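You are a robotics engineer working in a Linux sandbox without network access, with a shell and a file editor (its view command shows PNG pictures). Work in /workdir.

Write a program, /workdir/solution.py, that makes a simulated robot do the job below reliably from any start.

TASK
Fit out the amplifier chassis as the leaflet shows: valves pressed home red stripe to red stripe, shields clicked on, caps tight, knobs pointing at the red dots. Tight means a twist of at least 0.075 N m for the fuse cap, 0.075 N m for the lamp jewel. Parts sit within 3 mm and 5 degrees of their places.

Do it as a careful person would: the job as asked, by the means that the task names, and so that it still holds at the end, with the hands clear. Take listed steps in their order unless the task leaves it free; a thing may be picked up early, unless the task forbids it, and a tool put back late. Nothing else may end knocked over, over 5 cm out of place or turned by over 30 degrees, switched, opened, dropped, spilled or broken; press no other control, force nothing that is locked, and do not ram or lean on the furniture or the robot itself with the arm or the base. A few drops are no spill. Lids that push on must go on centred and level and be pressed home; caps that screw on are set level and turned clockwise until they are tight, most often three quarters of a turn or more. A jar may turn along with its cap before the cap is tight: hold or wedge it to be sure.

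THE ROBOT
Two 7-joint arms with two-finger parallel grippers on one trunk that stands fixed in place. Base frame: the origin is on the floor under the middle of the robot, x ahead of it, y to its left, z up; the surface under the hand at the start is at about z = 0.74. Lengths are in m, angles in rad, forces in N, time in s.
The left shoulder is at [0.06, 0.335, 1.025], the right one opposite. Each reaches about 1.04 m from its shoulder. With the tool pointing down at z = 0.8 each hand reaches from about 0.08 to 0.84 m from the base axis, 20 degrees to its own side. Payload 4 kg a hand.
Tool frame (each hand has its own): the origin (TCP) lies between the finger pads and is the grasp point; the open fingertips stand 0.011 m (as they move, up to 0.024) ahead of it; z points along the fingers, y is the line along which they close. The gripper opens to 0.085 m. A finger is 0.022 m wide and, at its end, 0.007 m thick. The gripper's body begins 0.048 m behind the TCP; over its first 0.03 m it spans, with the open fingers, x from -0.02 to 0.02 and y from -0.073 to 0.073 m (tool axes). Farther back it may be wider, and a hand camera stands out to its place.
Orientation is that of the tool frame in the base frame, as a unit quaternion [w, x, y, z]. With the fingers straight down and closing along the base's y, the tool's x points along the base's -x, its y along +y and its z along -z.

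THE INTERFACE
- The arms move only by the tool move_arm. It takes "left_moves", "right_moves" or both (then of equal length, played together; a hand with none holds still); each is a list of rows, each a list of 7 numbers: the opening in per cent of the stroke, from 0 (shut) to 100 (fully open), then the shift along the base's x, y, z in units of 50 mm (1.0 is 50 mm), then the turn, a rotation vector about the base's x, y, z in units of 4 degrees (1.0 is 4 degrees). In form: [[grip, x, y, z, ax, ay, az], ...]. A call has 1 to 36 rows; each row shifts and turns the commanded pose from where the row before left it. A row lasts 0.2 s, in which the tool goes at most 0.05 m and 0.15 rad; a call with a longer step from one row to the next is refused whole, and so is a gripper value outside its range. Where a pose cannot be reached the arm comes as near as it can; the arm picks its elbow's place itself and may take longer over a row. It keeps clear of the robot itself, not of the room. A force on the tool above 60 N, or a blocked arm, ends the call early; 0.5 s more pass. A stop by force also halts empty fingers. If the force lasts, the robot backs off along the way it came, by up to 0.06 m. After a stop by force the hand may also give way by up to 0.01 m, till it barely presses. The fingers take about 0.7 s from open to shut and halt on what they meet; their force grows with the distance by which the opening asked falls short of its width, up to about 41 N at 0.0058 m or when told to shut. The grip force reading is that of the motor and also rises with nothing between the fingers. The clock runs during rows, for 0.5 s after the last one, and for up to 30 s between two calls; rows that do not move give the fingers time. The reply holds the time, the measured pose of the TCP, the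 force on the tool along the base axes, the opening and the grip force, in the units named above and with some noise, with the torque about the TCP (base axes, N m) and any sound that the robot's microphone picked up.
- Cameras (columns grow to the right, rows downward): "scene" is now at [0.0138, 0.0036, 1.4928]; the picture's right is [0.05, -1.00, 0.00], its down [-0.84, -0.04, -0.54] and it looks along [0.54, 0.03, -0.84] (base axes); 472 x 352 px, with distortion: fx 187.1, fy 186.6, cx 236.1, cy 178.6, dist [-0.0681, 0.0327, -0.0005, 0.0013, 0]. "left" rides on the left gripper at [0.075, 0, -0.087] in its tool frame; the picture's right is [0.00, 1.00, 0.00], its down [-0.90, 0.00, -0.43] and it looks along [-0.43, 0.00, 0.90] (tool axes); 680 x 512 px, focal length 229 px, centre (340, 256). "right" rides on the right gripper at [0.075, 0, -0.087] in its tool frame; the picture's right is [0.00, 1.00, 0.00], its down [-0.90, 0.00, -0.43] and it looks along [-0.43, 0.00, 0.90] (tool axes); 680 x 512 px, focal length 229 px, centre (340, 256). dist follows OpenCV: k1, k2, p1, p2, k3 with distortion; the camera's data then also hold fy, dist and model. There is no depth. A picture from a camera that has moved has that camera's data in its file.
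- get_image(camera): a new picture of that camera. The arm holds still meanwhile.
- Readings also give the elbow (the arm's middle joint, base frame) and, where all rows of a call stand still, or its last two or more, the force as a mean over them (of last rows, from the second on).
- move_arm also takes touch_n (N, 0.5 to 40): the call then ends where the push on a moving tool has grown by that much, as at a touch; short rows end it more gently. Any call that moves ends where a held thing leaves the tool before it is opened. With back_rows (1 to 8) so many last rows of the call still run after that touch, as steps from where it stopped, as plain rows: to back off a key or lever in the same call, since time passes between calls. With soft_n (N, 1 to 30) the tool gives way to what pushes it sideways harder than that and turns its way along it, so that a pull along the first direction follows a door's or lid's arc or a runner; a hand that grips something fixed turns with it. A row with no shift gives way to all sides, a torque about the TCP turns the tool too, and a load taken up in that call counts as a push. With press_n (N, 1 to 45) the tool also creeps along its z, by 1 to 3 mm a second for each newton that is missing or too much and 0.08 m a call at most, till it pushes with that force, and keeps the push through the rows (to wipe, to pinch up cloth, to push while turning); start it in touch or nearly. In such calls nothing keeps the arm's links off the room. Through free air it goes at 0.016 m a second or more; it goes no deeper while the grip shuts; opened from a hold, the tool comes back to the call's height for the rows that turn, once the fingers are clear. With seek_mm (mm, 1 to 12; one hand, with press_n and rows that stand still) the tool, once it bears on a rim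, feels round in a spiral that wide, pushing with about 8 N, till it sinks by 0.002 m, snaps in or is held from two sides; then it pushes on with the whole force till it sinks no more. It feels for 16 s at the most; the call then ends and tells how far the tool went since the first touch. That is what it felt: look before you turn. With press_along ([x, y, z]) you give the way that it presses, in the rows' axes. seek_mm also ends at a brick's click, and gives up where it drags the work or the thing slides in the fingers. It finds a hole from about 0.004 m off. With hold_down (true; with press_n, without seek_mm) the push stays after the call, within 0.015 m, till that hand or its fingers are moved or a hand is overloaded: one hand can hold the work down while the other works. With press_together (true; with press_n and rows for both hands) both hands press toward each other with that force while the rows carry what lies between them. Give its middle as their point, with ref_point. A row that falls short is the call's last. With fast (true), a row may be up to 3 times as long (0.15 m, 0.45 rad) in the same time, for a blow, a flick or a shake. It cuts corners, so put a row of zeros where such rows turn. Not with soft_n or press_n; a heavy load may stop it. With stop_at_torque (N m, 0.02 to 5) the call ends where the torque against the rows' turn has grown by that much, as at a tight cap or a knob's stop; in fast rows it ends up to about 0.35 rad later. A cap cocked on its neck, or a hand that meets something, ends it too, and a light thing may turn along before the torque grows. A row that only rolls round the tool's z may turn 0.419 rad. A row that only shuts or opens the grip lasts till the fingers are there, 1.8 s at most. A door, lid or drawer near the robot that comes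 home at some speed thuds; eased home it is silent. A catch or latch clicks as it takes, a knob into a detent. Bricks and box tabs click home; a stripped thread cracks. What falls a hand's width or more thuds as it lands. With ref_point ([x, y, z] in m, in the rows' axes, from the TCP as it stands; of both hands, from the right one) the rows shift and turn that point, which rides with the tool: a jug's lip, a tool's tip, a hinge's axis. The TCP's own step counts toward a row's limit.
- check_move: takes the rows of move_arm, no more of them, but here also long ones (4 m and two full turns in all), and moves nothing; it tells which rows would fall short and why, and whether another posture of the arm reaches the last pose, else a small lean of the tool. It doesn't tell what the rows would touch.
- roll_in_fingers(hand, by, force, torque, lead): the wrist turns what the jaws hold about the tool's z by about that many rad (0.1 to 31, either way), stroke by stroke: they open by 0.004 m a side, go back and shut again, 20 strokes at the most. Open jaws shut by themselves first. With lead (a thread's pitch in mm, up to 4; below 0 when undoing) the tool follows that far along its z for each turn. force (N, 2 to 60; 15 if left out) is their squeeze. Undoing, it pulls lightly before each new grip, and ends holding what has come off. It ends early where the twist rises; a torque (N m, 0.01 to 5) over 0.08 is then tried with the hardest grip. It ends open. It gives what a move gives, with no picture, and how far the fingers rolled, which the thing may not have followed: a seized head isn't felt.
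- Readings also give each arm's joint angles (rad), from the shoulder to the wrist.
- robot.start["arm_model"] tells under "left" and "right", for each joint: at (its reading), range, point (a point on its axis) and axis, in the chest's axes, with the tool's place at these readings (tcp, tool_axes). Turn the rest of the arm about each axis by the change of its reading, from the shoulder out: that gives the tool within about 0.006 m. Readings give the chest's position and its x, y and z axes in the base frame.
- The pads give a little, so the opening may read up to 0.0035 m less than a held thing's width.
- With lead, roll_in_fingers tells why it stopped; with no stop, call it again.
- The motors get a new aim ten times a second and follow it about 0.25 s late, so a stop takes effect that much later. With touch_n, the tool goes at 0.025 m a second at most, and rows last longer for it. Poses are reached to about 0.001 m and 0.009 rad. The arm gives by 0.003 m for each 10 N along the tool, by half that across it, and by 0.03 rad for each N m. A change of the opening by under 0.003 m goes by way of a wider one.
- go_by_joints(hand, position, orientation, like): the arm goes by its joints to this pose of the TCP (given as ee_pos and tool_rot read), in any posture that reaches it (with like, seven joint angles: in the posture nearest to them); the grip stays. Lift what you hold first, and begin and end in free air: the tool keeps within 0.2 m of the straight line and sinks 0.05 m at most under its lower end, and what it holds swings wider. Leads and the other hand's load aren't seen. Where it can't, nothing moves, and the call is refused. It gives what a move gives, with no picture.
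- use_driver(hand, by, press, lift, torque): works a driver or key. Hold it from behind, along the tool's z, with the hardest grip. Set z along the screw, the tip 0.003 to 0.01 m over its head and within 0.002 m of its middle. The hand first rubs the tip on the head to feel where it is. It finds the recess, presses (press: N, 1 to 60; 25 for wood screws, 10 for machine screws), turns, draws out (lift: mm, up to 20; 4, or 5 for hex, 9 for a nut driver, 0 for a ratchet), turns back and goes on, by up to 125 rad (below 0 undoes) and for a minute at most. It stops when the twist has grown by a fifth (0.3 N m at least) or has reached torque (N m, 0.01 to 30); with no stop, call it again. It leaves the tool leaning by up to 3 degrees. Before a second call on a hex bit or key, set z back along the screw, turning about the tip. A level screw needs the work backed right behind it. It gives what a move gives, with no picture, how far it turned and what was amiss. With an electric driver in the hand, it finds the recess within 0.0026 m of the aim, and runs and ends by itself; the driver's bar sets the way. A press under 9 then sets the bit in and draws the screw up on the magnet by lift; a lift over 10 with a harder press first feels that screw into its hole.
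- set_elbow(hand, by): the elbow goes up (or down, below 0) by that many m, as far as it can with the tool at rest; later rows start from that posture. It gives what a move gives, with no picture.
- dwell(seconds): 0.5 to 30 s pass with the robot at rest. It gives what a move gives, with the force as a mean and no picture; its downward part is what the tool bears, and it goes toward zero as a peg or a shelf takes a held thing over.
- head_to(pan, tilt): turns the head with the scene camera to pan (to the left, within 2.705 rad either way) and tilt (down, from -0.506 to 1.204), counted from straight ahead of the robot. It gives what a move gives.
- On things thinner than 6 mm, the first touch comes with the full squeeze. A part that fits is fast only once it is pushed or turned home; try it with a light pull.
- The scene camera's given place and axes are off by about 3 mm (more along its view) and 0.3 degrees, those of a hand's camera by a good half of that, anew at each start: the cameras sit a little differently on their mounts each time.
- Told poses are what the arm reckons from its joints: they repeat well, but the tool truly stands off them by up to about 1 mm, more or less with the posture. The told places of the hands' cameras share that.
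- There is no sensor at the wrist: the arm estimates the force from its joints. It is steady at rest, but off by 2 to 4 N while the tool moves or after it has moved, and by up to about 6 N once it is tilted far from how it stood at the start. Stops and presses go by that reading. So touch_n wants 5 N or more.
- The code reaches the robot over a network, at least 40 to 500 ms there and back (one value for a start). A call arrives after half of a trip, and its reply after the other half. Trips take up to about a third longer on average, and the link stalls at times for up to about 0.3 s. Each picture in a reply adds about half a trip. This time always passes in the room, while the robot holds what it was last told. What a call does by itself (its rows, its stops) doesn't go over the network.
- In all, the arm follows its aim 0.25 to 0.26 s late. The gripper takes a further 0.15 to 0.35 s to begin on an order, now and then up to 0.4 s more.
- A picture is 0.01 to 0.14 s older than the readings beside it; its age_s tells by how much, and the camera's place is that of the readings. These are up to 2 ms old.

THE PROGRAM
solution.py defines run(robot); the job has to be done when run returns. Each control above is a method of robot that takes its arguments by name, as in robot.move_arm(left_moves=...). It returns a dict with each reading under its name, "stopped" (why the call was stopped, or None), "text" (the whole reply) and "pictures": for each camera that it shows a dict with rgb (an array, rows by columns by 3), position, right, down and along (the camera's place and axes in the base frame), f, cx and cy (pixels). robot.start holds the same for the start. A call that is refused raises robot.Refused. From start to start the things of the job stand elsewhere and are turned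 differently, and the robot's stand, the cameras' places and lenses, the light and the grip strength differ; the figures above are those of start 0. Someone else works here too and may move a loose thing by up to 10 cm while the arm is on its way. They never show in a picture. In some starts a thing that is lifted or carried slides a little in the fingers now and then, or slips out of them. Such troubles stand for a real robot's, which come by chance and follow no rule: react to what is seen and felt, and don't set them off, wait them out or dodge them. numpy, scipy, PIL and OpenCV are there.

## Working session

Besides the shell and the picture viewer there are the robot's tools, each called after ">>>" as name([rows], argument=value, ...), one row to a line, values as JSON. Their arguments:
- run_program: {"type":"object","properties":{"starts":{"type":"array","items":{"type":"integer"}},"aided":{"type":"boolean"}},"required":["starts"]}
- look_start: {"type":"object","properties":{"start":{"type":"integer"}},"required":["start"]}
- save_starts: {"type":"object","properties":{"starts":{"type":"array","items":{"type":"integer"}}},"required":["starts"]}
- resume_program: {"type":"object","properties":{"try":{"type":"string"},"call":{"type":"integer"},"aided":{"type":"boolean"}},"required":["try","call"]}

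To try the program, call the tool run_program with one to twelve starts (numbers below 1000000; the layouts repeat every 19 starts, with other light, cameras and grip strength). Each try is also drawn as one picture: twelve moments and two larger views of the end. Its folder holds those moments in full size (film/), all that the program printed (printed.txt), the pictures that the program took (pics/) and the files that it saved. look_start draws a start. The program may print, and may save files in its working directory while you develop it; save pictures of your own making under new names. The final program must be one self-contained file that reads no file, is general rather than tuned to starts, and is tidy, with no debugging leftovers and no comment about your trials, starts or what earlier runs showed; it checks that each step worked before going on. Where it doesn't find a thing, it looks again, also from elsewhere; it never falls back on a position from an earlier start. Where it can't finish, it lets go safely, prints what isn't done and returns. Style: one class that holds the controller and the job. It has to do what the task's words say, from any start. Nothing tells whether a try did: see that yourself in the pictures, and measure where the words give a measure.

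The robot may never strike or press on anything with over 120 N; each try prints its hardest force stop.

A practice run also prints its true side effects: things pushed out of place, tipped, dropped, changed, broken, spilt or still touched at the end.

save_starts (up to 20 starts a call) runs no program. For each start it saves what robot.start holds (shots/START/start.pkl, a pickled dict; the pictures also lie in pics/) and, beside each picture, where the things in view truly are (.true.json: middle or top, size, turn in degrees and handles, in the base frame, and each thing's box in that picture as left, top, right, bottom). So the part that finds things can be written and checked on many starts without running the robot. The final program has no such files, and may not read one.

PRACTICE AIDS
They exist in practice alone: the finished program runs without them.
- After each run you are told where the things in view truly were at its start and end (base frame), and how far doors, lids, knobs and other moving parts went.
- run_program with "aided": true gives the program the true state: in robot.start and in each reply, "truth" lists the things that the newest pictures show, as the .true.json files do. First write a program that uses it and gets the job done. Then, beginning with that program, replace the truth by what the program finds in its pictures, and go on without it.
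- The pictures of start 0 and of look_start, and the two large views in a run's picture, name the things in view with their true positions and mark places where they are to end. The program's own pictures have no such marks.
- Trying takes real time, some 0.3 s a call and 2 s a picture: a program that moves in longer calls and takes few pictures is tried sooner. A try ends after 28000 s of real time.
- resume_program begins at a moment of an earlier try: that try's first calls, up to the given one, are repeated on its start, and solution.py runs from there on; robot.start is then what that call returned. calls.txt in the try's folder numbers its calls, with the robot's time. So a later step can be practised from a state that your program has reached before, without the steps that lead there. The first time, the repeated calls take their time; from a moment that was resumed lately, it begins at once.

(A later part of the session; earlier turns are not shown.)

```bash
cd /workdir; cat src/b_see.py
```

```text
# ---------------------------------------------------------------- pictures

def make_view(picture, mount=np.zeros(6)):
    """A picture with its camera; mount is the camera's correction (shift, turn) in its own axes."""
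    axes = Rotation.from_matrix(np.stack([picture[k] for k in ('right', 'down', 'along')], 1)).as_matrix()
    return Record(rgb=picture['rgb'], pos=picture['position'] + axes @ mount[:3],
                  axes=axes @ Rotation.from_rotvec(mount[3:]).as_matrix(), dist=picture.get('dist'),
                  f=np.array([picture['f'], picture.get('fy', picture['f'])]),
                  c=np.array([picture['cx'], picture['cy']]) - 0.5)


def project(view, points):
    p = (points - view.pos) @ view.axes
    q = p[..., :2] / np.maximum(p[..., 2:], 1e-3)
    if view.dist is not None:
        k1, k2, p1, p2, k3 = view.dist
        x, y = q[..., 0], q[..., 1]
        r = x * x + y * y
        g = 1 + r * (k1 + r * (k2 + r * k3))
        q = np.stack([x * g + 2 * p1 * x * y + p2 * (r + 2 * x * x), y * g + p1 * (r + 2 * y * y) + 2 * p2 * x * y], -1)
    return q * view.f + view.c


def lookup(image, pixels):
    """The image's values at these pixels (rows x columns x 2); zero outside it."""
    return cv2.remap(image, np.ascontiguousarray(pixels, np.float32), None, cv2.INTER_LINEAR)


def blur(image, sigma):
    return cv2.GaussianBlur(image, (0, 0), sigma)


def set_depth(view, boxes):
    """Note for each pixel how far (mm) it can see among these boxes; returns where it looks at the bench."""
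    rows, columns = view.rgb.shape[:2]
    u, v = np.meshgrid(np.arange(0.5, columns, 2), np.arange(0.5, rows, 2))
    rays = np.stack([(u - view.c[0]) / view.f[0], (v - view.c[1]) / view.f[1], np.ones_like(u)], -1) @ view.axes.T
    rays = rays.astype(np.float32)
    floor = np.minimum((BENCH_Z - view.pos[2]) / np.minimum(rays[..., 2], -1e-6), 2).astype(np.float32)
    depth = floor.copy()
    for b in boxes:
        ahead = (corners(b) - view.pos) @ view.axes[:, 2]
        if ahead.max() < 0:
            continue
        window = np.s_[:, :]
        if ahead.min() > 0.01:
            outline = np.maximum(project(view, corners(b)) / 2, 0).astype(int)
            (u0, v0), (u1, v1) = outline.min(0), outline.max(0) + 2
            window = np.s_[v0:v1, u0:u1]
        start, near, far = (view.pos - b.centre) @ b.axes, 0, 9
        for k in range(3):
            step = 1 / (rays[window] @ b.axes[:, k].astype(np.float32) + 1e-9)
            middle, half = -float(start[k]) * step, float(b.half[k]) * abs(step)
            near, far = np.maximum(near, middle - half), np.minimum(far, middle + half)
        depth[window] = np.where(near < far, np.minimum(depth[window], near), depth[window])
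    view.depth = (cv2.resize(depth, (columns, rows)) * 1000 * ~view.hidden).astype(np.uint16)
    return (cv2.resize(np.uint8((depth == floor) & (floor < 0.6)), (columns, rows)) > 0) & ~view.hidden


def hand_mask(view, tcp, axes, width):
    mask = np.zeros(view.rgb.shape[:2], np.uint8)
    for b in hand_boxes(width):
        if b.name in ('palm', 'finger', 'link'):
            outline = np.clip(project(view, tcp + corners(b) @ axes.T), -5000, 5000).astype(np.int32)
            cv2.fillConvexPoly(mask, cv2.convexHull(outline), 1)
    return cv2.dilate(mask, np.ones((5, 5), np.uint8)) > 0


def develop(view, boxes, hidden, bench_colour):
    """Add the maps that the part finder reads; colours are taken relative to the bench's."""
    view.hidden = hidden
    bench = set_depth(view, boxes)
    light = np.log(blur(view.rgb.astype(np.float32), 0.6) + 8)
    colour = light @ np.array([[1 / 3, 1, 0], [1 / 3, -1, 1], [1 / 3, 0, -1]], np.float32)
    wood = colour[bench & (colour[..., 2] > 0.25) & (colour[..., 1] > 0.08)][::7]
    view.bench_colour = np.median(wood, 0) if len(wood) > 500 else bench_colour
    colour -= view.bench_colour
    level = np.exp(colour[..., 0] / 2)
    busy = blur(np.minimum(abs(level - blur(level, 2)), 0.12), 1.5)
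    view.colour = np.clip(np.dstack([colour * [50, 100, 100] + 128, busy * 2000]) + 0.5, 0, 255).astype(np.uint8)
    shade = np.dstack([2 * level, 1.2 * colour[..., 1] * level, 1.2 * colour[..., 2] * level])
    maps = []
    for sigma, floor in ((0.6, 0.02), (2.0, 0.01)):
        gy, gx = np.gradient(blur(shade, sigma), axis=(0, 1))
        xx, yy, xy = (gx * gx).sum(2), (gy * gy).sum(2), (gx * gy).sum(2)
        strength = np.sqrt(xx + yy) + 1e-6
        scale = 60 / strength / (blur(strength, 1.5 + sigma) + floor)
        maps += [(xx - yy) * scale, 2 * xy * scale]
    view.edges = np.clip(np.dstack(maps) + 128.5, 0, 255).astype(np.uint8)
    return view


def channels(colour):
    """Brightness, red against green, green against blue (log ratios to the bench's) and local contrast."""
    c = colour.astype(np.float32)
    return (c[..., 0] - 128) / 50, (c[..., 1] - 128) / 100, (c[..., 2] - 128) / 100, c[..., 3] / 2000


def likeness(colour, ranges):
    """How well the colours fit a material, from 0 to 1."""
    levels = channels(np.arange(256)[:, None].repeat(4, 1))
    fit = 1
    for k, (level, (low, high), soft) in enumerate(zip(levels, ranges, (0.2, 0.05, 0.06, 0.015))):
        fit = fit * np.exp(-((level - np.clip(level, low, high)) / soft) ** 2)[colour[..., k]]
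    return fit


# ---------------------------------------------------------------- the parts

def shape(length, sides=(), rims=(), dome=None, bands=(), faces=()):
    """Probe points of a turned part, in mm from its foot, for its outline and for its materials.

    A point's five numbers go with (top, axis, toward the camera, sideways, up the picture). Its six weights go
    with (always, seen from the side, from above, from below, top rim in sight, foot rim in sight).
    """
    points, tangents, weights = [], [], []
    for s0, s1, r0, r1 in sides:
        n = int(np.clip((s1 - s0) / 4, 2, 8))
        for t, y in product((np.arange(n) + 0.5) / n, (-1, 1)):
            points.append((s0 + t * (s1 - s0), 0, y * (r0 + t * (r1 - r0)), 0))
            tangents.append((s1 - s0, 0, y * (r1 - r0), 0))
            weights.append(np.array([0, 1, 0, 0, 0, 0]) * (s1 - s0) / n)
    for s, r, facing in rims:
        n = 16 if r > 6 else 8
        for phi in (np.arange(n) + 0.5) * 2 * np.pi / n:
            x, y = np.cos(phi), np.sin(phi)
            if x > 0 or facing:
                points.append((s, r * x, r * y, 0))
                tangents.append((0, -y, x, 0))
                weight = [0, 1, facing > 0, facing < 0, 0, 0] if x > 0 else [0, 0, 0, 0, facing > 0, facing < 0]
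                weights.append(np.array(weight) * 5 * r / n)
    patches = []
    if dome:
        s, r, height, material = dome
        for phi in (np.arange(10) + 0.5) * np.pi / 10:
            y, z = np.cos(phi), np.sin(phi)
            points.append((s, 0, r * y, r * z))
            tangents.append((0, 0, -z, y))
            weights.append(np.array([1, 0, 0, 0, 0, 0]) * np.pi * r / 10)
        spots = [(s + 0.6 * height, 0, 0.6 * r * y, 0) for y in (-1, 0, 1)]
        spots += [(s + 0.3 * height, 0.5 * r, 0.4 * r * y, 0) for y in (-1, 1)]
        spots += [(s, 0, 0.3 * r * y, 0.7 * r) for y in (-1, 1)]
        patches.append((material, spots, [0.6, 0, 0.4, -0.6, 0, 0]))
    for s0, s1, r, material in bands:
        spots = [(s0 + t * (s1 - s0), r * np.cos(phi), r * np.sin(phi), 0)
                 for t in (0.2, 0.5, 0.8) for phi in (-0.7, 0, 0.7)]
        patches.append((material, spots, [0, 1, 0, 0, 0, 0]))
    for s, r, material in faces:
        spots = [(s, r * np.cos(phi), r * np.sin(phi), 0) for phi in np.arange(8) * np.pi / 4]
        patches.append((material, spots, [0, 0, s > 0, s == 0, 0, 0]))

    def table(rows, first):
        rows = (np.array(rows, float) - [first * length, 0, 0, 0]) * MM
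        return np.column_stack([np.full(len(rows), first), rows]).astype(np.float32)

    return Record(points=table(points, 1), tangents=table(tangents, 0), weights=np.array(weights, np.float32),
                  patches=[(m, table(spots, 1), np.array(w, np.float32)) for m, spots, w in patches],
                  squash=dome[2] / dome[1] if dome else 1)


# Ranges of brightness, red/green, green/blue and local contrast.
MATERIALS = {
    'mirror': ((-0.6, 0.9), (-0.2, -0.08), (-0.4, -0.2), (0.04, 1)),
    'plate': ((-0.9, -0.25), (-0.18, -0.08), (-0.32, -0.2), (0, 1)),
    'black': ((-3, -0.8), (-0.2, 0.06), (-0.36, 0.1), (0, 1)),
    'red': ((-1, 0), (0.5, 1.3), (-0.4, 0.1), (0, 1)),
    'brown': ((-1.3, -0.3), (0.18, 0.55), (-0.2, 0.12), (0, 1)),
    'brass': ((-1, 0.3), (0.03, 0.35), (0.25, 1.3), (0, 1)),
    'white': ((0.1, 1), (-0.2, -0.1), (-0.42, -0.2), (0, 1)),
    'cream': ((0.15, 0.9), (-0.14, -0.08), (-0.19, -0.11), (0, 1)),
    'pale': ((-0.5, 0.9), (-0.18, -0.05), (-0.3, -0.08), (0, 1)),
    'bench': ((-1.2, 0.6), (-0.04, 0.06), (-0.07, 0.12), (0, 0.03)),
    'rack': ((-1.2, -0.4), (-0.2, -0.13), (-0.37, -0.25), (0, 1)),
    'grey': ((-0.5, 0.9), (-0.19, -0.11), (-0.35, -0.2), (0, 1)),
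}
SHAPES = {
    'fuse': dict(length=32, sides=[(0, 32, 3.2, 3.2)], rims=[(32, 3.1, 1), (25.6, 3.2, 0), (6.4, 3.2, 0), (0, 3.1, -1)],
                 bands=[(7, 25, 3, 'grey')], faces=[(32, 1.3, 'white')]),
    'bulb': dict(length=27, sides=[(0, 12, 4.5, 4.5), (13, 22, 4.8, 5.2)],
                 rims=[(27, 3.2, 1), (12.3, 4.5, 0), (0.3, 4.3, -1)],
                 dome=(22, 5.1, 5, 'pale'), bands=[(1, 11, 4.5, 'brass'), (14, 23, 5, 'pale')]),
    'fuse cap': dict(length=18, sides=[(1, 17, 8.8, 8.8)], rims=[(17.8, 8.2, 1), (0.8, 8.5, -1)],
                     bands=[(1, 17, 9, 'black')], faces=[(18, 5, 'black'), (0, 6, 'black')]),
    'jewel': dict(length=22, sides=[(0, 9, 10.3, 10.3), (11, 16, 8, 8)], rims=[(11, 7.8, 0), (0, 10, -1)],
                  dome=(15, 8.2, 7.5, 'red'), bands=[(11, 17, 8, 'red')]),
    'knob': dict(length=17, sides=[(3, 17, 10.1, 9)], rims=[(17, 9, 1), (0, 10.8, -1)],
                 bands=[(2, 16, 9.5, 'pale')], faces=[(17, 5, 'cream'), (0, 7, 'cream')]),
    'shield': dict(length=67, sides=[(0, 64, 14, 14)], rims=[(66.6, 13.1, 1), (66.6, 5.6, 1), (0, 14, -1)],
                   bands=[(5, 62, 14, 'pale')], faces=[(67, 9.7, 'grey'), (67, 3, 'black')]),
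    'small valve': dict(length=58, sides=[(9, 45, 10.7, 10.7), (19, 37, 7.3, 7.3)],
                        rims=[(45.8, 10.3, 0), (18.5, 7.5, 0), (10, 10.3, -1)],
                        dome=(46, 10.3, 8.5, 'mirror'), bands=[(19, 37, 7, 'plate')]),
    'power valve': dict(length=82, sides=[(14, 34, 15.6, 15.6), (35, 69, 14.5, 14.5)],
                        rims=[(69.5, 14.5, 0), (34, 15, 0), (14, 15.6, -1)],
                        dome=(71, 14.5, 12.5, 'mirror'), bands=[(15, 33, 15.5, 'black'), (48, 66, 9, 'plate')]),
    'rectifier': dict(length=96, sides=[(14, 34, 15.6, 15.6), (40, 85, 18, 18)],
                      rims=[(85.5, 17.9, 0), (34, 15.5, 0), (14, 15.6, -1)],
                      dome=(86, 17.9, 11.5, 'mirror'), bands=[(15, 33, 15.5, 'brown'), (48, 79, 11, 'plate')]),
    'thumb nut': dict(length=10, sides=[(1, 9, 8.8, 8.8)], rims=[(9.5, 8.4, 1), (0.5, 8.5, -1)],
                      bands=[(1, 9, 9, 'black')], faces=[(10, 6, 'black')]),
}
# The score of a clear sighting.
CLEAR = {'fuse': 1.45, 'bulb': 1.35, 'fuse cap': 1.55, 'jewel': 1.4, 'knob': 1.48, 'shield': 1.5, 'small valve': 1.12,
         'power valve': 1.2, 'rectifier': 1.0, 'thumb nut': 1.55}
# Points (height over the foot, radius, slope of the surface in degrees) of the red stripe or the knob's pointer.
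BASE_STRIPE = [(s, 15.8, 0) for s in range(17, 33, 3)]
SOCKET_STRIPE = [(s, 16.2, 0) for s in (3, 5, 7, 9)]
MARK = {'small valve': [(s, 10.8, 0) for s in range(12, 46, 4)]
                       + [(47.5, 10.6, 15), (49.7, 9.7, 30), (51.7, 8.3, 45), (52.9, 7, 55), (53.8, 5.5, 60)],
        'power valve': BASE_STRIPE + [(73.3, 15.2, 20), (75.5, 14.3, 30), (77.5, 13.1, 35), (79.4, 11.6, 45),
                                      (81, 9.8, 55), (81.7, 8, 70), (82.2, 6.2, 75)],
        'rectifier': BASE_STRIPE + [(88.1, 18.6, 20), (90.1, 17.6, 30), (92, 16.1, 40), (93.6, 14.1, 50),
                                    (95.1, 11.9, 65), (95.7, 9.6, 80), (96, 7.4, 80)],
        'knob': [(17, r, 90) for r in np.arange(1.2, 8.5, 0.8)]}
# How far above the bench (mm) the foot of a part is when it stands in its hole of the rack.
IN_RACK = {'fuse': 4, 'bulb': 8, 'small valve': 13, 'power valve': 6, 'rectifier': 6}
# What draws the eye to each kind: material, size (mm) and depths under the top (mm) at which it may show.
CUES = {
    'fuse': [('white', 3, (0, 10, 16))],
    'bulb': [('white', 4, (4,)), ('brass', 4, (21,))],
    'fuse cap': [('black', 8, (7,))],
    'thumb nut': [('black', 8, (4,))],
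    'jewel': [('red', 7, (6,))],
    'knob': [('cream', 8, (1, 8, 16))],
    'shield': [('black', 5, (0,)), ('grey', 12, (2, 18, 34, 50))],
    'small valve': [('mirror', 9, (9,)), ('plate', 8, (28,))],
    'power valve': [('mirror', 12, (9,)), ('black', 13, (58,))],
    'rectifier': [('mirror', 12, (9,)), ('brown', 13, (71,))],
}
MODELS = {name: shape(**spec) for name, spec in SHAPES.items()}
MODELS['pins'] = shape(58, sides=[(1, 6, 5, 5), (1, 6, 2, 2)])


def rate(views, kind, tops, axes, coarse=False):
    """How well the outline, and how well the materials, of a part in these poses fit the views."""
    model = MODELS[kind]
    pos, rot = np.array([v.pos for v in views]), np.array([v.axes for v in views])
    top, axis = (tops - pos[:, None]) @ rot, axes @ rot
    eye = -unit(top)
    cos = np.sum(eye * axis, -1, keepdims=True)
    sin = np.sqrt(np.maximum(1 - cos * cos, 0))
    toward = unit(eye - cos * axis)
    upward = (sin * axis - cos * toward) * np.hypot(model.squash * sin, cos)
    basis = np.stack([top, axis, toward, np.cross(axis, toward), upward], 2).astype(np.float32)
    aspect = np.concatenate([np.ones_like(cos), sin, np.maximum(cos, 0), np.maximum(-cos, 0),
                             ramp(cos, -0.1, 0.1), ramp(-cos, -0.1, 0.1)], -1).astype(np.float32)

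    def read(table, layer):
        p = table @ basis
        q = p[..., :2] / np.maximum(p[..., 2:], 1e-3)
        pixels = [np.float32(v.f) * k + np.float32(v.c) for v, k in zip(views, q)]
        depth = np.array([lookup(v.depth, k) for v, k in zip(views, pixels)])
        values = np.array([lookup(getattr(v, layer), k) for v, k in zip(views, pixels)])
        return q, values, (depth > p[..., 2] * 1000 - 4) & (p[..., 2] > 0.03)

    q, e, seen = read(model.points, 'edges')
    e = e[..., 2 * coarse:2 * coarse + 2] - np.float32(128)
    t = model.tangents @ basis
    tx, ty = t[..., 0] - q[..., 0] * t[..., 2], t[..., 1] - q[..., 1] * t[..., 2]
    edge = (e[..., 0] * (ty * ty - tx * tx) - e[..., 1] * 2 * tx * ty) / (tx * tx + ty * ty + 1e-20) / 60
    weight = aspect @ model.weights.T
    weight /= weight.sum(-1, keepdims=True)
    outline = (edge * weight * seen).sum((0, 2)) / ((weight * seen).sum((0, 2)) + 0.3)
    total, amount = 0, 0.3
    for material, table, weight in model.patches:
        _, colour, seen = read(table, 'colour')
        weight = seen * np.maximum(aspect @ weight, 0)[..., None] / len(table)
        total = total + (likeness(colour, MATERIALS[material]) * weight).sum((0, 2))
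        amount = amount + weight.sum((0, 2))
    return outline, total / amount


def length_of(kind):
    return SHAPES[kind]['length'] * MM


def radius_of(kind):
    return max(side[2] for side in SHAPES[kind]['sides']) * MM


def middle_of(part):
    return part.top - part.axis * length_of(part.kind) / 2


def lowest(kind, tops, axes):
    spec = SHAPES[kind]
    rings = [(s, r) for s0, s1, r0, r1 in spec['sides'] for s, r in ((s0, r0), (s1, r1))] + [(0, 4), (spec['length'], 2)]
    s, radius = np.array(rings).T * MM
    up = axes[..., 2:]
    return (tops[..., 2:] + (s - length_of(kind)) * up - radius * np.sqrt(np.maximum(1 - up * up, 0))).min(-1)


def balls(kind, tops, axes):
    """Centres and radius of a row of balls that fills the part."""
    length = length_of(kind)
    radius = min(radius_of(kind), length / 2)
    depths = np.linspace(radius, length - SHAPES[kind]['sides'][0][0] * MM / 2 - radius, int(1.5 * length / radius))
    return tops[..., None, :] - depths[:, None] * axes[..., None, :], radius


def merit(views, kind, tops, axes, solids, coarse=False):
    """The fit to the views; where solids are given, less a penalty for being sunk into them or afloat."""
    outline, material = rate(views, kind, tops, axes, coarse)
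    score = outline + 0.5 * material
    if solids is None:
        return score
    gaps = [lowest(kind, tops, axes) - BENCH_Z]
    centres, radius = balls(kind, tops, axes)
    for b in solids:
        gap = box_gap(b, centres).min(-1) - radius
        gaps.append(np.where(axes[:, 2] > 0.999, np.maximum(gap, 0), gap) if b.name == 'rack' and kind in IN_RACK else gap)
    gaps = np.array(gaps)
    return score - 60 * np.maximum(-0.002 - gaps, 0).sum(0) - 25 * np.maximum(gaps.min(0) - 0.005, 0)


def polish(views, kind, middle, axis, solids, freedom, steps=(3, 1.5, 0.8, 0.4, 0.2)):
    """Move a part to where it fits the views best.

    It may 'slide' level, 'sidle' across the first view, 'shift' any way, 'swivel' as it lies, or go 'free'.
    """
    half = length_of(kind) / 2
    if solids is not None:
        solids = [b for b in solids if box_gap(b, middle) < half + 0.03]
    for step in steps:
        for _ in range(6):
            u, v = across(axis)
            sideways = unit(np.cross(axis, middle - views[0].pos))
            shifts = {'slide': (EX, EY), 'sidle': (sideways,), 'swivel': (u, axis)}.get(freedom, (u, v, axis))
            tilts = {'swivel': (u,), 'free': (u, v)}.get(freedom, ())
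            lever = step * MM / 2 / max(half, 0.012)
            moves = [(np.zeros(3), axis)] + [(s * step * MM * d, axis) for d in shifts for s in (-1, 1)]
            moves += [(s * lever * half * end * d, unit(axis + s * lever * d)) for d in tilts for s in (-1, 1) for end in (-1, 1)]
            middles, axes = middle + np.array([m[0] for m in moves]), np.array([m[1] for m in moves])
            score = merit(views, kind, middles + half * axes, axes, solids, coarse=step > 2)
            best = score.argmax()
            middle, axis = middles[best], axes[best]
            if best == 0:
                break
    return Record(kind=kind, top=middle + half * axis, axis=axis, score=score[best], mark=None)


def appeal(views, part):
    """The score by which poses of one part are compared; it is the pins that tell a small valve's ends apart."""
    tipped = part.kind == 'small valve' and part.axis[2] < 0.75
    return part.score + (0.4 * rate(views, 'pins', part.top[None], part.axis[None])[0][0] - 0.1 if tipped else 0)


def settle(views, part, solids):
    """Fit the part as leaning freely, and as standing or lying on what is under it, which is likelier."""
    kind, half = part.kind, length_of(part.kind) / 2
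    ends = (1, -1) if part.axis[2] < 0.75 else (1,)
    free = max((polish(views, kind, middle_of(part), end * part.axis, solids, 'free') for end in ends),
               key=lambda p: appeal(views, p))
    middle, rests = middle_of(free), []
    levels = [BENCH_Z] + [b.centre[2] + b.half[2] for b in solids
                          if b.axes[2, 2] > 0.99 and box_gap(b, np.array([*middle[:2], b.centre[2]])) < 0.003]
    if free.axis[2] > 0.75:
        if kind in IN_RACK and any(b.name == 'rack' and box_gap(b, free.top - 1.8 * half * EZ) < 0.01 for b in solids):
            levels.append(BENCH_Z + IN_RACK[kind] * MM)
        rests += [([*free.top[:2], z + half], EZ, 'slide', 0.1) for z in levels]
    if free.axis[2] < -0.75:
        rests += [([*middle[:2], z + half], axis, 'slide', bonus) for z in levels for axis, bonus in ((-EZ, 0.05), (EZ, 0.1))]
    if abs(free.axis[2]) < 0.6:
        rests += [([*middle[:2], z + radius_of(kind)], unit(free.axis * [end, end, 0]), 'swivel', 0.08)
                  for z in levels for end in (1, -1)]
    fits = [free]
    for start, axis, freedom, bonus in rests:
        if abs(start[2] - middle[2]) < 0.008:
            fits.append(polish(views, kind, np.array(start), axis, solids, freedom))
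            fits[-1].score += bonus
    free.score -= 0.12 * (half < 0.02)
    return max(fits, key=lambda p: appeal(views, p))


def best_views(views, point, count):
    """The nearest views that show the point."""
    shown = [v for v in views
             if lookup(v.depth, project(v, point[None, None]))[0, 0] * MM > (point - v.pos) @ v.axes[:, 2] - 0.01 > 0]
    return sorted(shown, key=lambda v: np.linalg.norm(v.pos - point))[:count]


def shares(views, materials, low, high, step):
    """For each cell (z, x, y) of a grid and each material: the share of the views that show it there."""
    xs, ys, zs = (np.arange(a, b + step / 2, step, dtype=np.float32) for a, b in zip(low, high))
    total = np.zeros((len(zs), len(xs), len(ys), len(materials)), np.float32)
    amount = np.full(total.shape[:3], 0.5, np.float32)
    for v in views:
        maps = np.dstack([cv2.convertScaleAbs(blur(likeness(v.colour, MATERIALS[m]), 1), alpha=255) for m in materials])
        rot, f, c = np.float32(v.axes), np.float32(v.f), np.float32(v.c)
        flat = xs[:, None, None] * rot[0] + ys[:, None] * rot[1] - np.float32(v.pos @ v.axes)
        for k, z in enumerate(zs):
            p = flat + z * rot[2]
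            pixels = p[..., :2] / np.maximum(p[..., 2:], 1e-3) * f + c
            weight = (lookup(v.depth, pixels) > p[..., 2] * 1000 - 3) * ramp(p[..., 2], 0.45, 0.25) * (p[..., 2] > 0.04)
            total[k] += lookup(maps, pixels).reshape(total.shape[1:]) * weight[..., None]
            amount[k] += weight
    total /= 255 * amount[..., None]
    return total, amount


def cue_points(views, cues, solids, low, high, count):
    """For each (material, size): the free places between low and high where the views agree on such a blob."""
    step = 0.003
    materials = sorted({m for m, _ in cues})
    share, _ = shares(views, materials, low, high, step)
    found = {}
    for material, size in cues:
        sigma = size * MM / step
        blob = np.array([blur(s, 0.5 * sigma) - 0.8 * blur(s, 1.4 * sigma) for s in share[..., materials.index(material)]])
        k, i, j = np.nonzero((blob > 0.06) & (blob == maximum_filter(blob, (5, 2 * int(sigma) + 1, 2 * int(sigma) + 1))))
        points = (low + np.column_stack([i, j, k]) * step)[np.argsort(-blob[k, i, j])]
        for b in solids:
            points = points[box_gap(b, points) > (0.002 if b.name != 'rack' else -0.002)]
        found[material, size] = points[:count]
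    return found


DIRECTIONS = np.array([turn(EZ, 360 * k / n) @ turn(EY, tilt) @ EZ
                       for tilt, n in ((0, 1), (20, 8), (40, 14), (65, 20), (90, 24), (115, 20), (140, 14), (180, 1))
                       for k in range(n)])


def find_parts(views, kinds, solids, low, high, count=12):
    """The poses of these kinds that the views support between low and high."""
    cues = cue_points(views, {c[:2] for kind in kinds for c in CUES[kind]}, solids, np.array(low), high, 2 * count)
    found = []
    for kind in kinds:
        guesses = []
        for material, size, depths in CUES[kind]:
            axes = np.tile(DIRECTIONS, (len(depths), 1))
            for point in cues[material, size]:
                near = best_views(views, point, 7)
                tops = point + axes * np.repeat(depths, len(DIRECTIONS))[:, None] * MM
                sunk = np.maximum(BENCH_Z - lowest(kind, tops, axes), 0)
                tops[:, 2] += sunk
                able = np.flatnonzero(sunk < 0.012)
                if len(near) < 2 or not len(able):
                    continue
                score = merit(near[:5], kind, tops[able], axes[able], [b for b in solids if box_gap(b, point) < 0.1], True)
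                for group in (abs(axes[able, 2]) > 0.99, abs(axes[able, 2]) < 0.99):
                    k = np.where(group, score, -9).argmax()
                    if group[k] and score[k] > 0.3:
                        guesses.append((score[k], near, Record(kind=kind, top=tops[able[k]], axis=axes[able[k]])))
        fits = []
        for _, near, guess in sorted(guesses, key=lambda g: -g[0])[:2 * count]:
            fit = polish(near, kind, middle_of(guess), guess.axis, solids, 'free' if abs(guess.axis[2]) < 0.99 else 'shift', (3, 1.5))
            fits.append((fit, near))
        kept = []
        for fit, near in sorted(fits, key=lambda f: -f[0].score):
            if len(kept) < count and fit.score > 0.5 and not any(
                    np.linalg.norm(fit.top - p.top) < 0.006 and angle(fit.axis, p.axis) < 25 for p in kept):
                kept.append(settle(near, fit, solids))
        found += kept
    return found


def strongest(parts):
    """The parts that no more trusted one overlaps."""
    kept = []
    for part in sorted(parts, key=lambda p: -trust(p)):
        if not any(overlap(part, other) for other in kept):
            kept.append(part)
    return kept


def trust(part):
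    return part.score / CLEAR[part.kind]


def overlap(a, b):
    (p, r), (q, s) = balls(a.kind, a.top, a.axis), balls(b.kind, b.top, b.axis)
    return np.linalg.norm(p[:, None] - q, axis=-1).min() < max(0.75 * (r + s), max(r, s))


def read_mark(view, part, line, radial, offsets):
    """How strongly a line's points show, and how well they can be seen, if it lay in these directions (columns)."""
    s, r, slope = np.array(line, float).T[:, :, None, None]
    points = part.top + (s * MM - length_of(part.kind)) * part.axis + r * MM * radial + offsets
    normals = np.cos(np.radians(slope)) * radial + np.sin(np.radians(slope)) * part.axis
    pixels, depth = project(view, points), (points - view.pos) @ view.axes[:, 2]
    level, red, _, _ = channels(lookup(view.colour, pixels))
    weight = ramp(np.sum(unit(view.pos - points) * normals, -1), 0.1, 0.6) * (0.15 / np.maximum(depth, 0.1)) ** 2
    return -level if part.kind == 'knob' else 2 * red, weight * (lookup(view.depth, pixels) * MM > depth - 0.004)


def spot_mark(views, part):
    """The rough direction from the part's axis to its stripe or pointer; None where none shows."""
    u, v = across(part.axis)
    phi = np.radians(np.arange(360))[:, None]
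    radial = np.cos(phi) * u + np.sin(phi) * v
    total, amount = np.zeros(360), np.full(360, 1.0)
    for view in views:
        value, weight = read_mark(view, part, MARK[part.kind], radial, 0)
        weight *= np.array(MARK[part.kind])[:, 1:2] > 3.5
        ring = cv2.blur(np.tile(value, 3), (7, 1))
        ridge = ring[:, 360:720] - np.maximum(ring[:, 340:700], ring[:, 380:740])
        total += (np.clip(ridge, 0, 1.5) * weight).sum(0)
        amount += weight.sum(0)
    profile = np.convolve(np.tile(total / amount, 3), np.hanning(15) / 7, 'same')[360:720]
    return radial[profile.argmax()] if profile.max() > (0.1 if part.kind == 'knob' else 0.2) else None


def trace_line(view, part, line, mark):
    """How far (mm) a view shows each point of a line to lie aside from this direction, and how clearly."""
    side, offsets = np.cross(part.axis, mark), np.linspace(-3.5, 3.5, 29)
    value, weight = read_mark(view, part, line, mark, offsets[:, None] * MM * side)
    ridge = value - np.maximum(value[:, :4].min(1), value[:, -4:].min(1))[:, None]
    height = ridge[:, 4:-4].max(1)
    share = np.maximum(ridge - 0.5 * height[:, None], 1e-9) ** 2 * (abs(offsets) < 3.1)
    return share @ offsets / share.sum(1), weight[:, 6:-6].min(1) * ramp(height, 0.1, 0.5)


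def trace_mark(view, part, mark):
    """By how many degrees one view shows the mark to lie off this direction, and the weight (1/degrees^2) of that."""
    aside, weight = trace_line(view, part, MARK[part.kind], mark)
    weight = weight / (0.12 if part.kind == 'knob' else 0.25) ** 2
    askew = unit(np.cross(part.axis, view.pos - middle_of(part))) @ mark
    shift = 2 if part.kind == 'knob' else np.hypot(0.15, 1.2 * askew)
    terms = np.column_stack([np.radians(np.array(MARK[part.kind])[:, 1]), np.ones(len(aside))])
    trusted = weight
    for _ in range(3):
        spread = np.linalg.inv(terms.T * trusted @ terms + np.diag([1e-3, shift ** -2]))
        fit = spread @ (terms.T * trusted @ aside)
        trusted = weight / (1 + ((aside - terms @ fit) / 0.4) ** 2)
    return fit[0], 1 / spread[0, 0]


def refine_mark(sights, mark):
    """The mark's direction from these (view, part as it shows there), and how far off (degrees) that may be."""
    for _ in range(2):
        turns, weights = np.array([trace_mark(view, part, mark) for view, part in sights]).T
        mark = turn(sights[0][1].axis, turns @ weights / weights.sum()) @ mark
    return mark, weights.sum() ** -0.5


def find_mark(views, part):
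    """The direction from the part's axis to its stripe or pointer (None if none shows), and how far off that may be."""
    mark = spot_mark(views, part) if part.kind in MARK and views else None
    if mark is None:
        return None, np.inf
    sights = [(view, polish([view], part.kind, middle_of(part), part.axis, None, 'sidle', (0.25, 0.1))) for view in views]
    return refine_mark(sights, mark)


def match_stripes(views, site, mark):
    """The direction of a seated octal valve's stripe, made finer by where it meets the stripe on the socket."""
    total, amount = 0, 0.3
    for view in views:
        if abs(wrap(bearing(view.pos - site.top) - bearing(mark))) < 25:
            valve, clear = trace_line(view, site, BASE_STRIPE[:4], mark)
            socket, plain = trace_line(view, site, SOCKET_STRIPE, site.mark)
            weight = min(3 * np.median(clear), 3 * np.median(plain), 1)
            total, amount = total + weight * (np.median(valve) - np.median(socket)) / BASE_STRIPE[0][1], amount + weight
    return turn(EZ, np.degrees(total / amount)) @ mark
```

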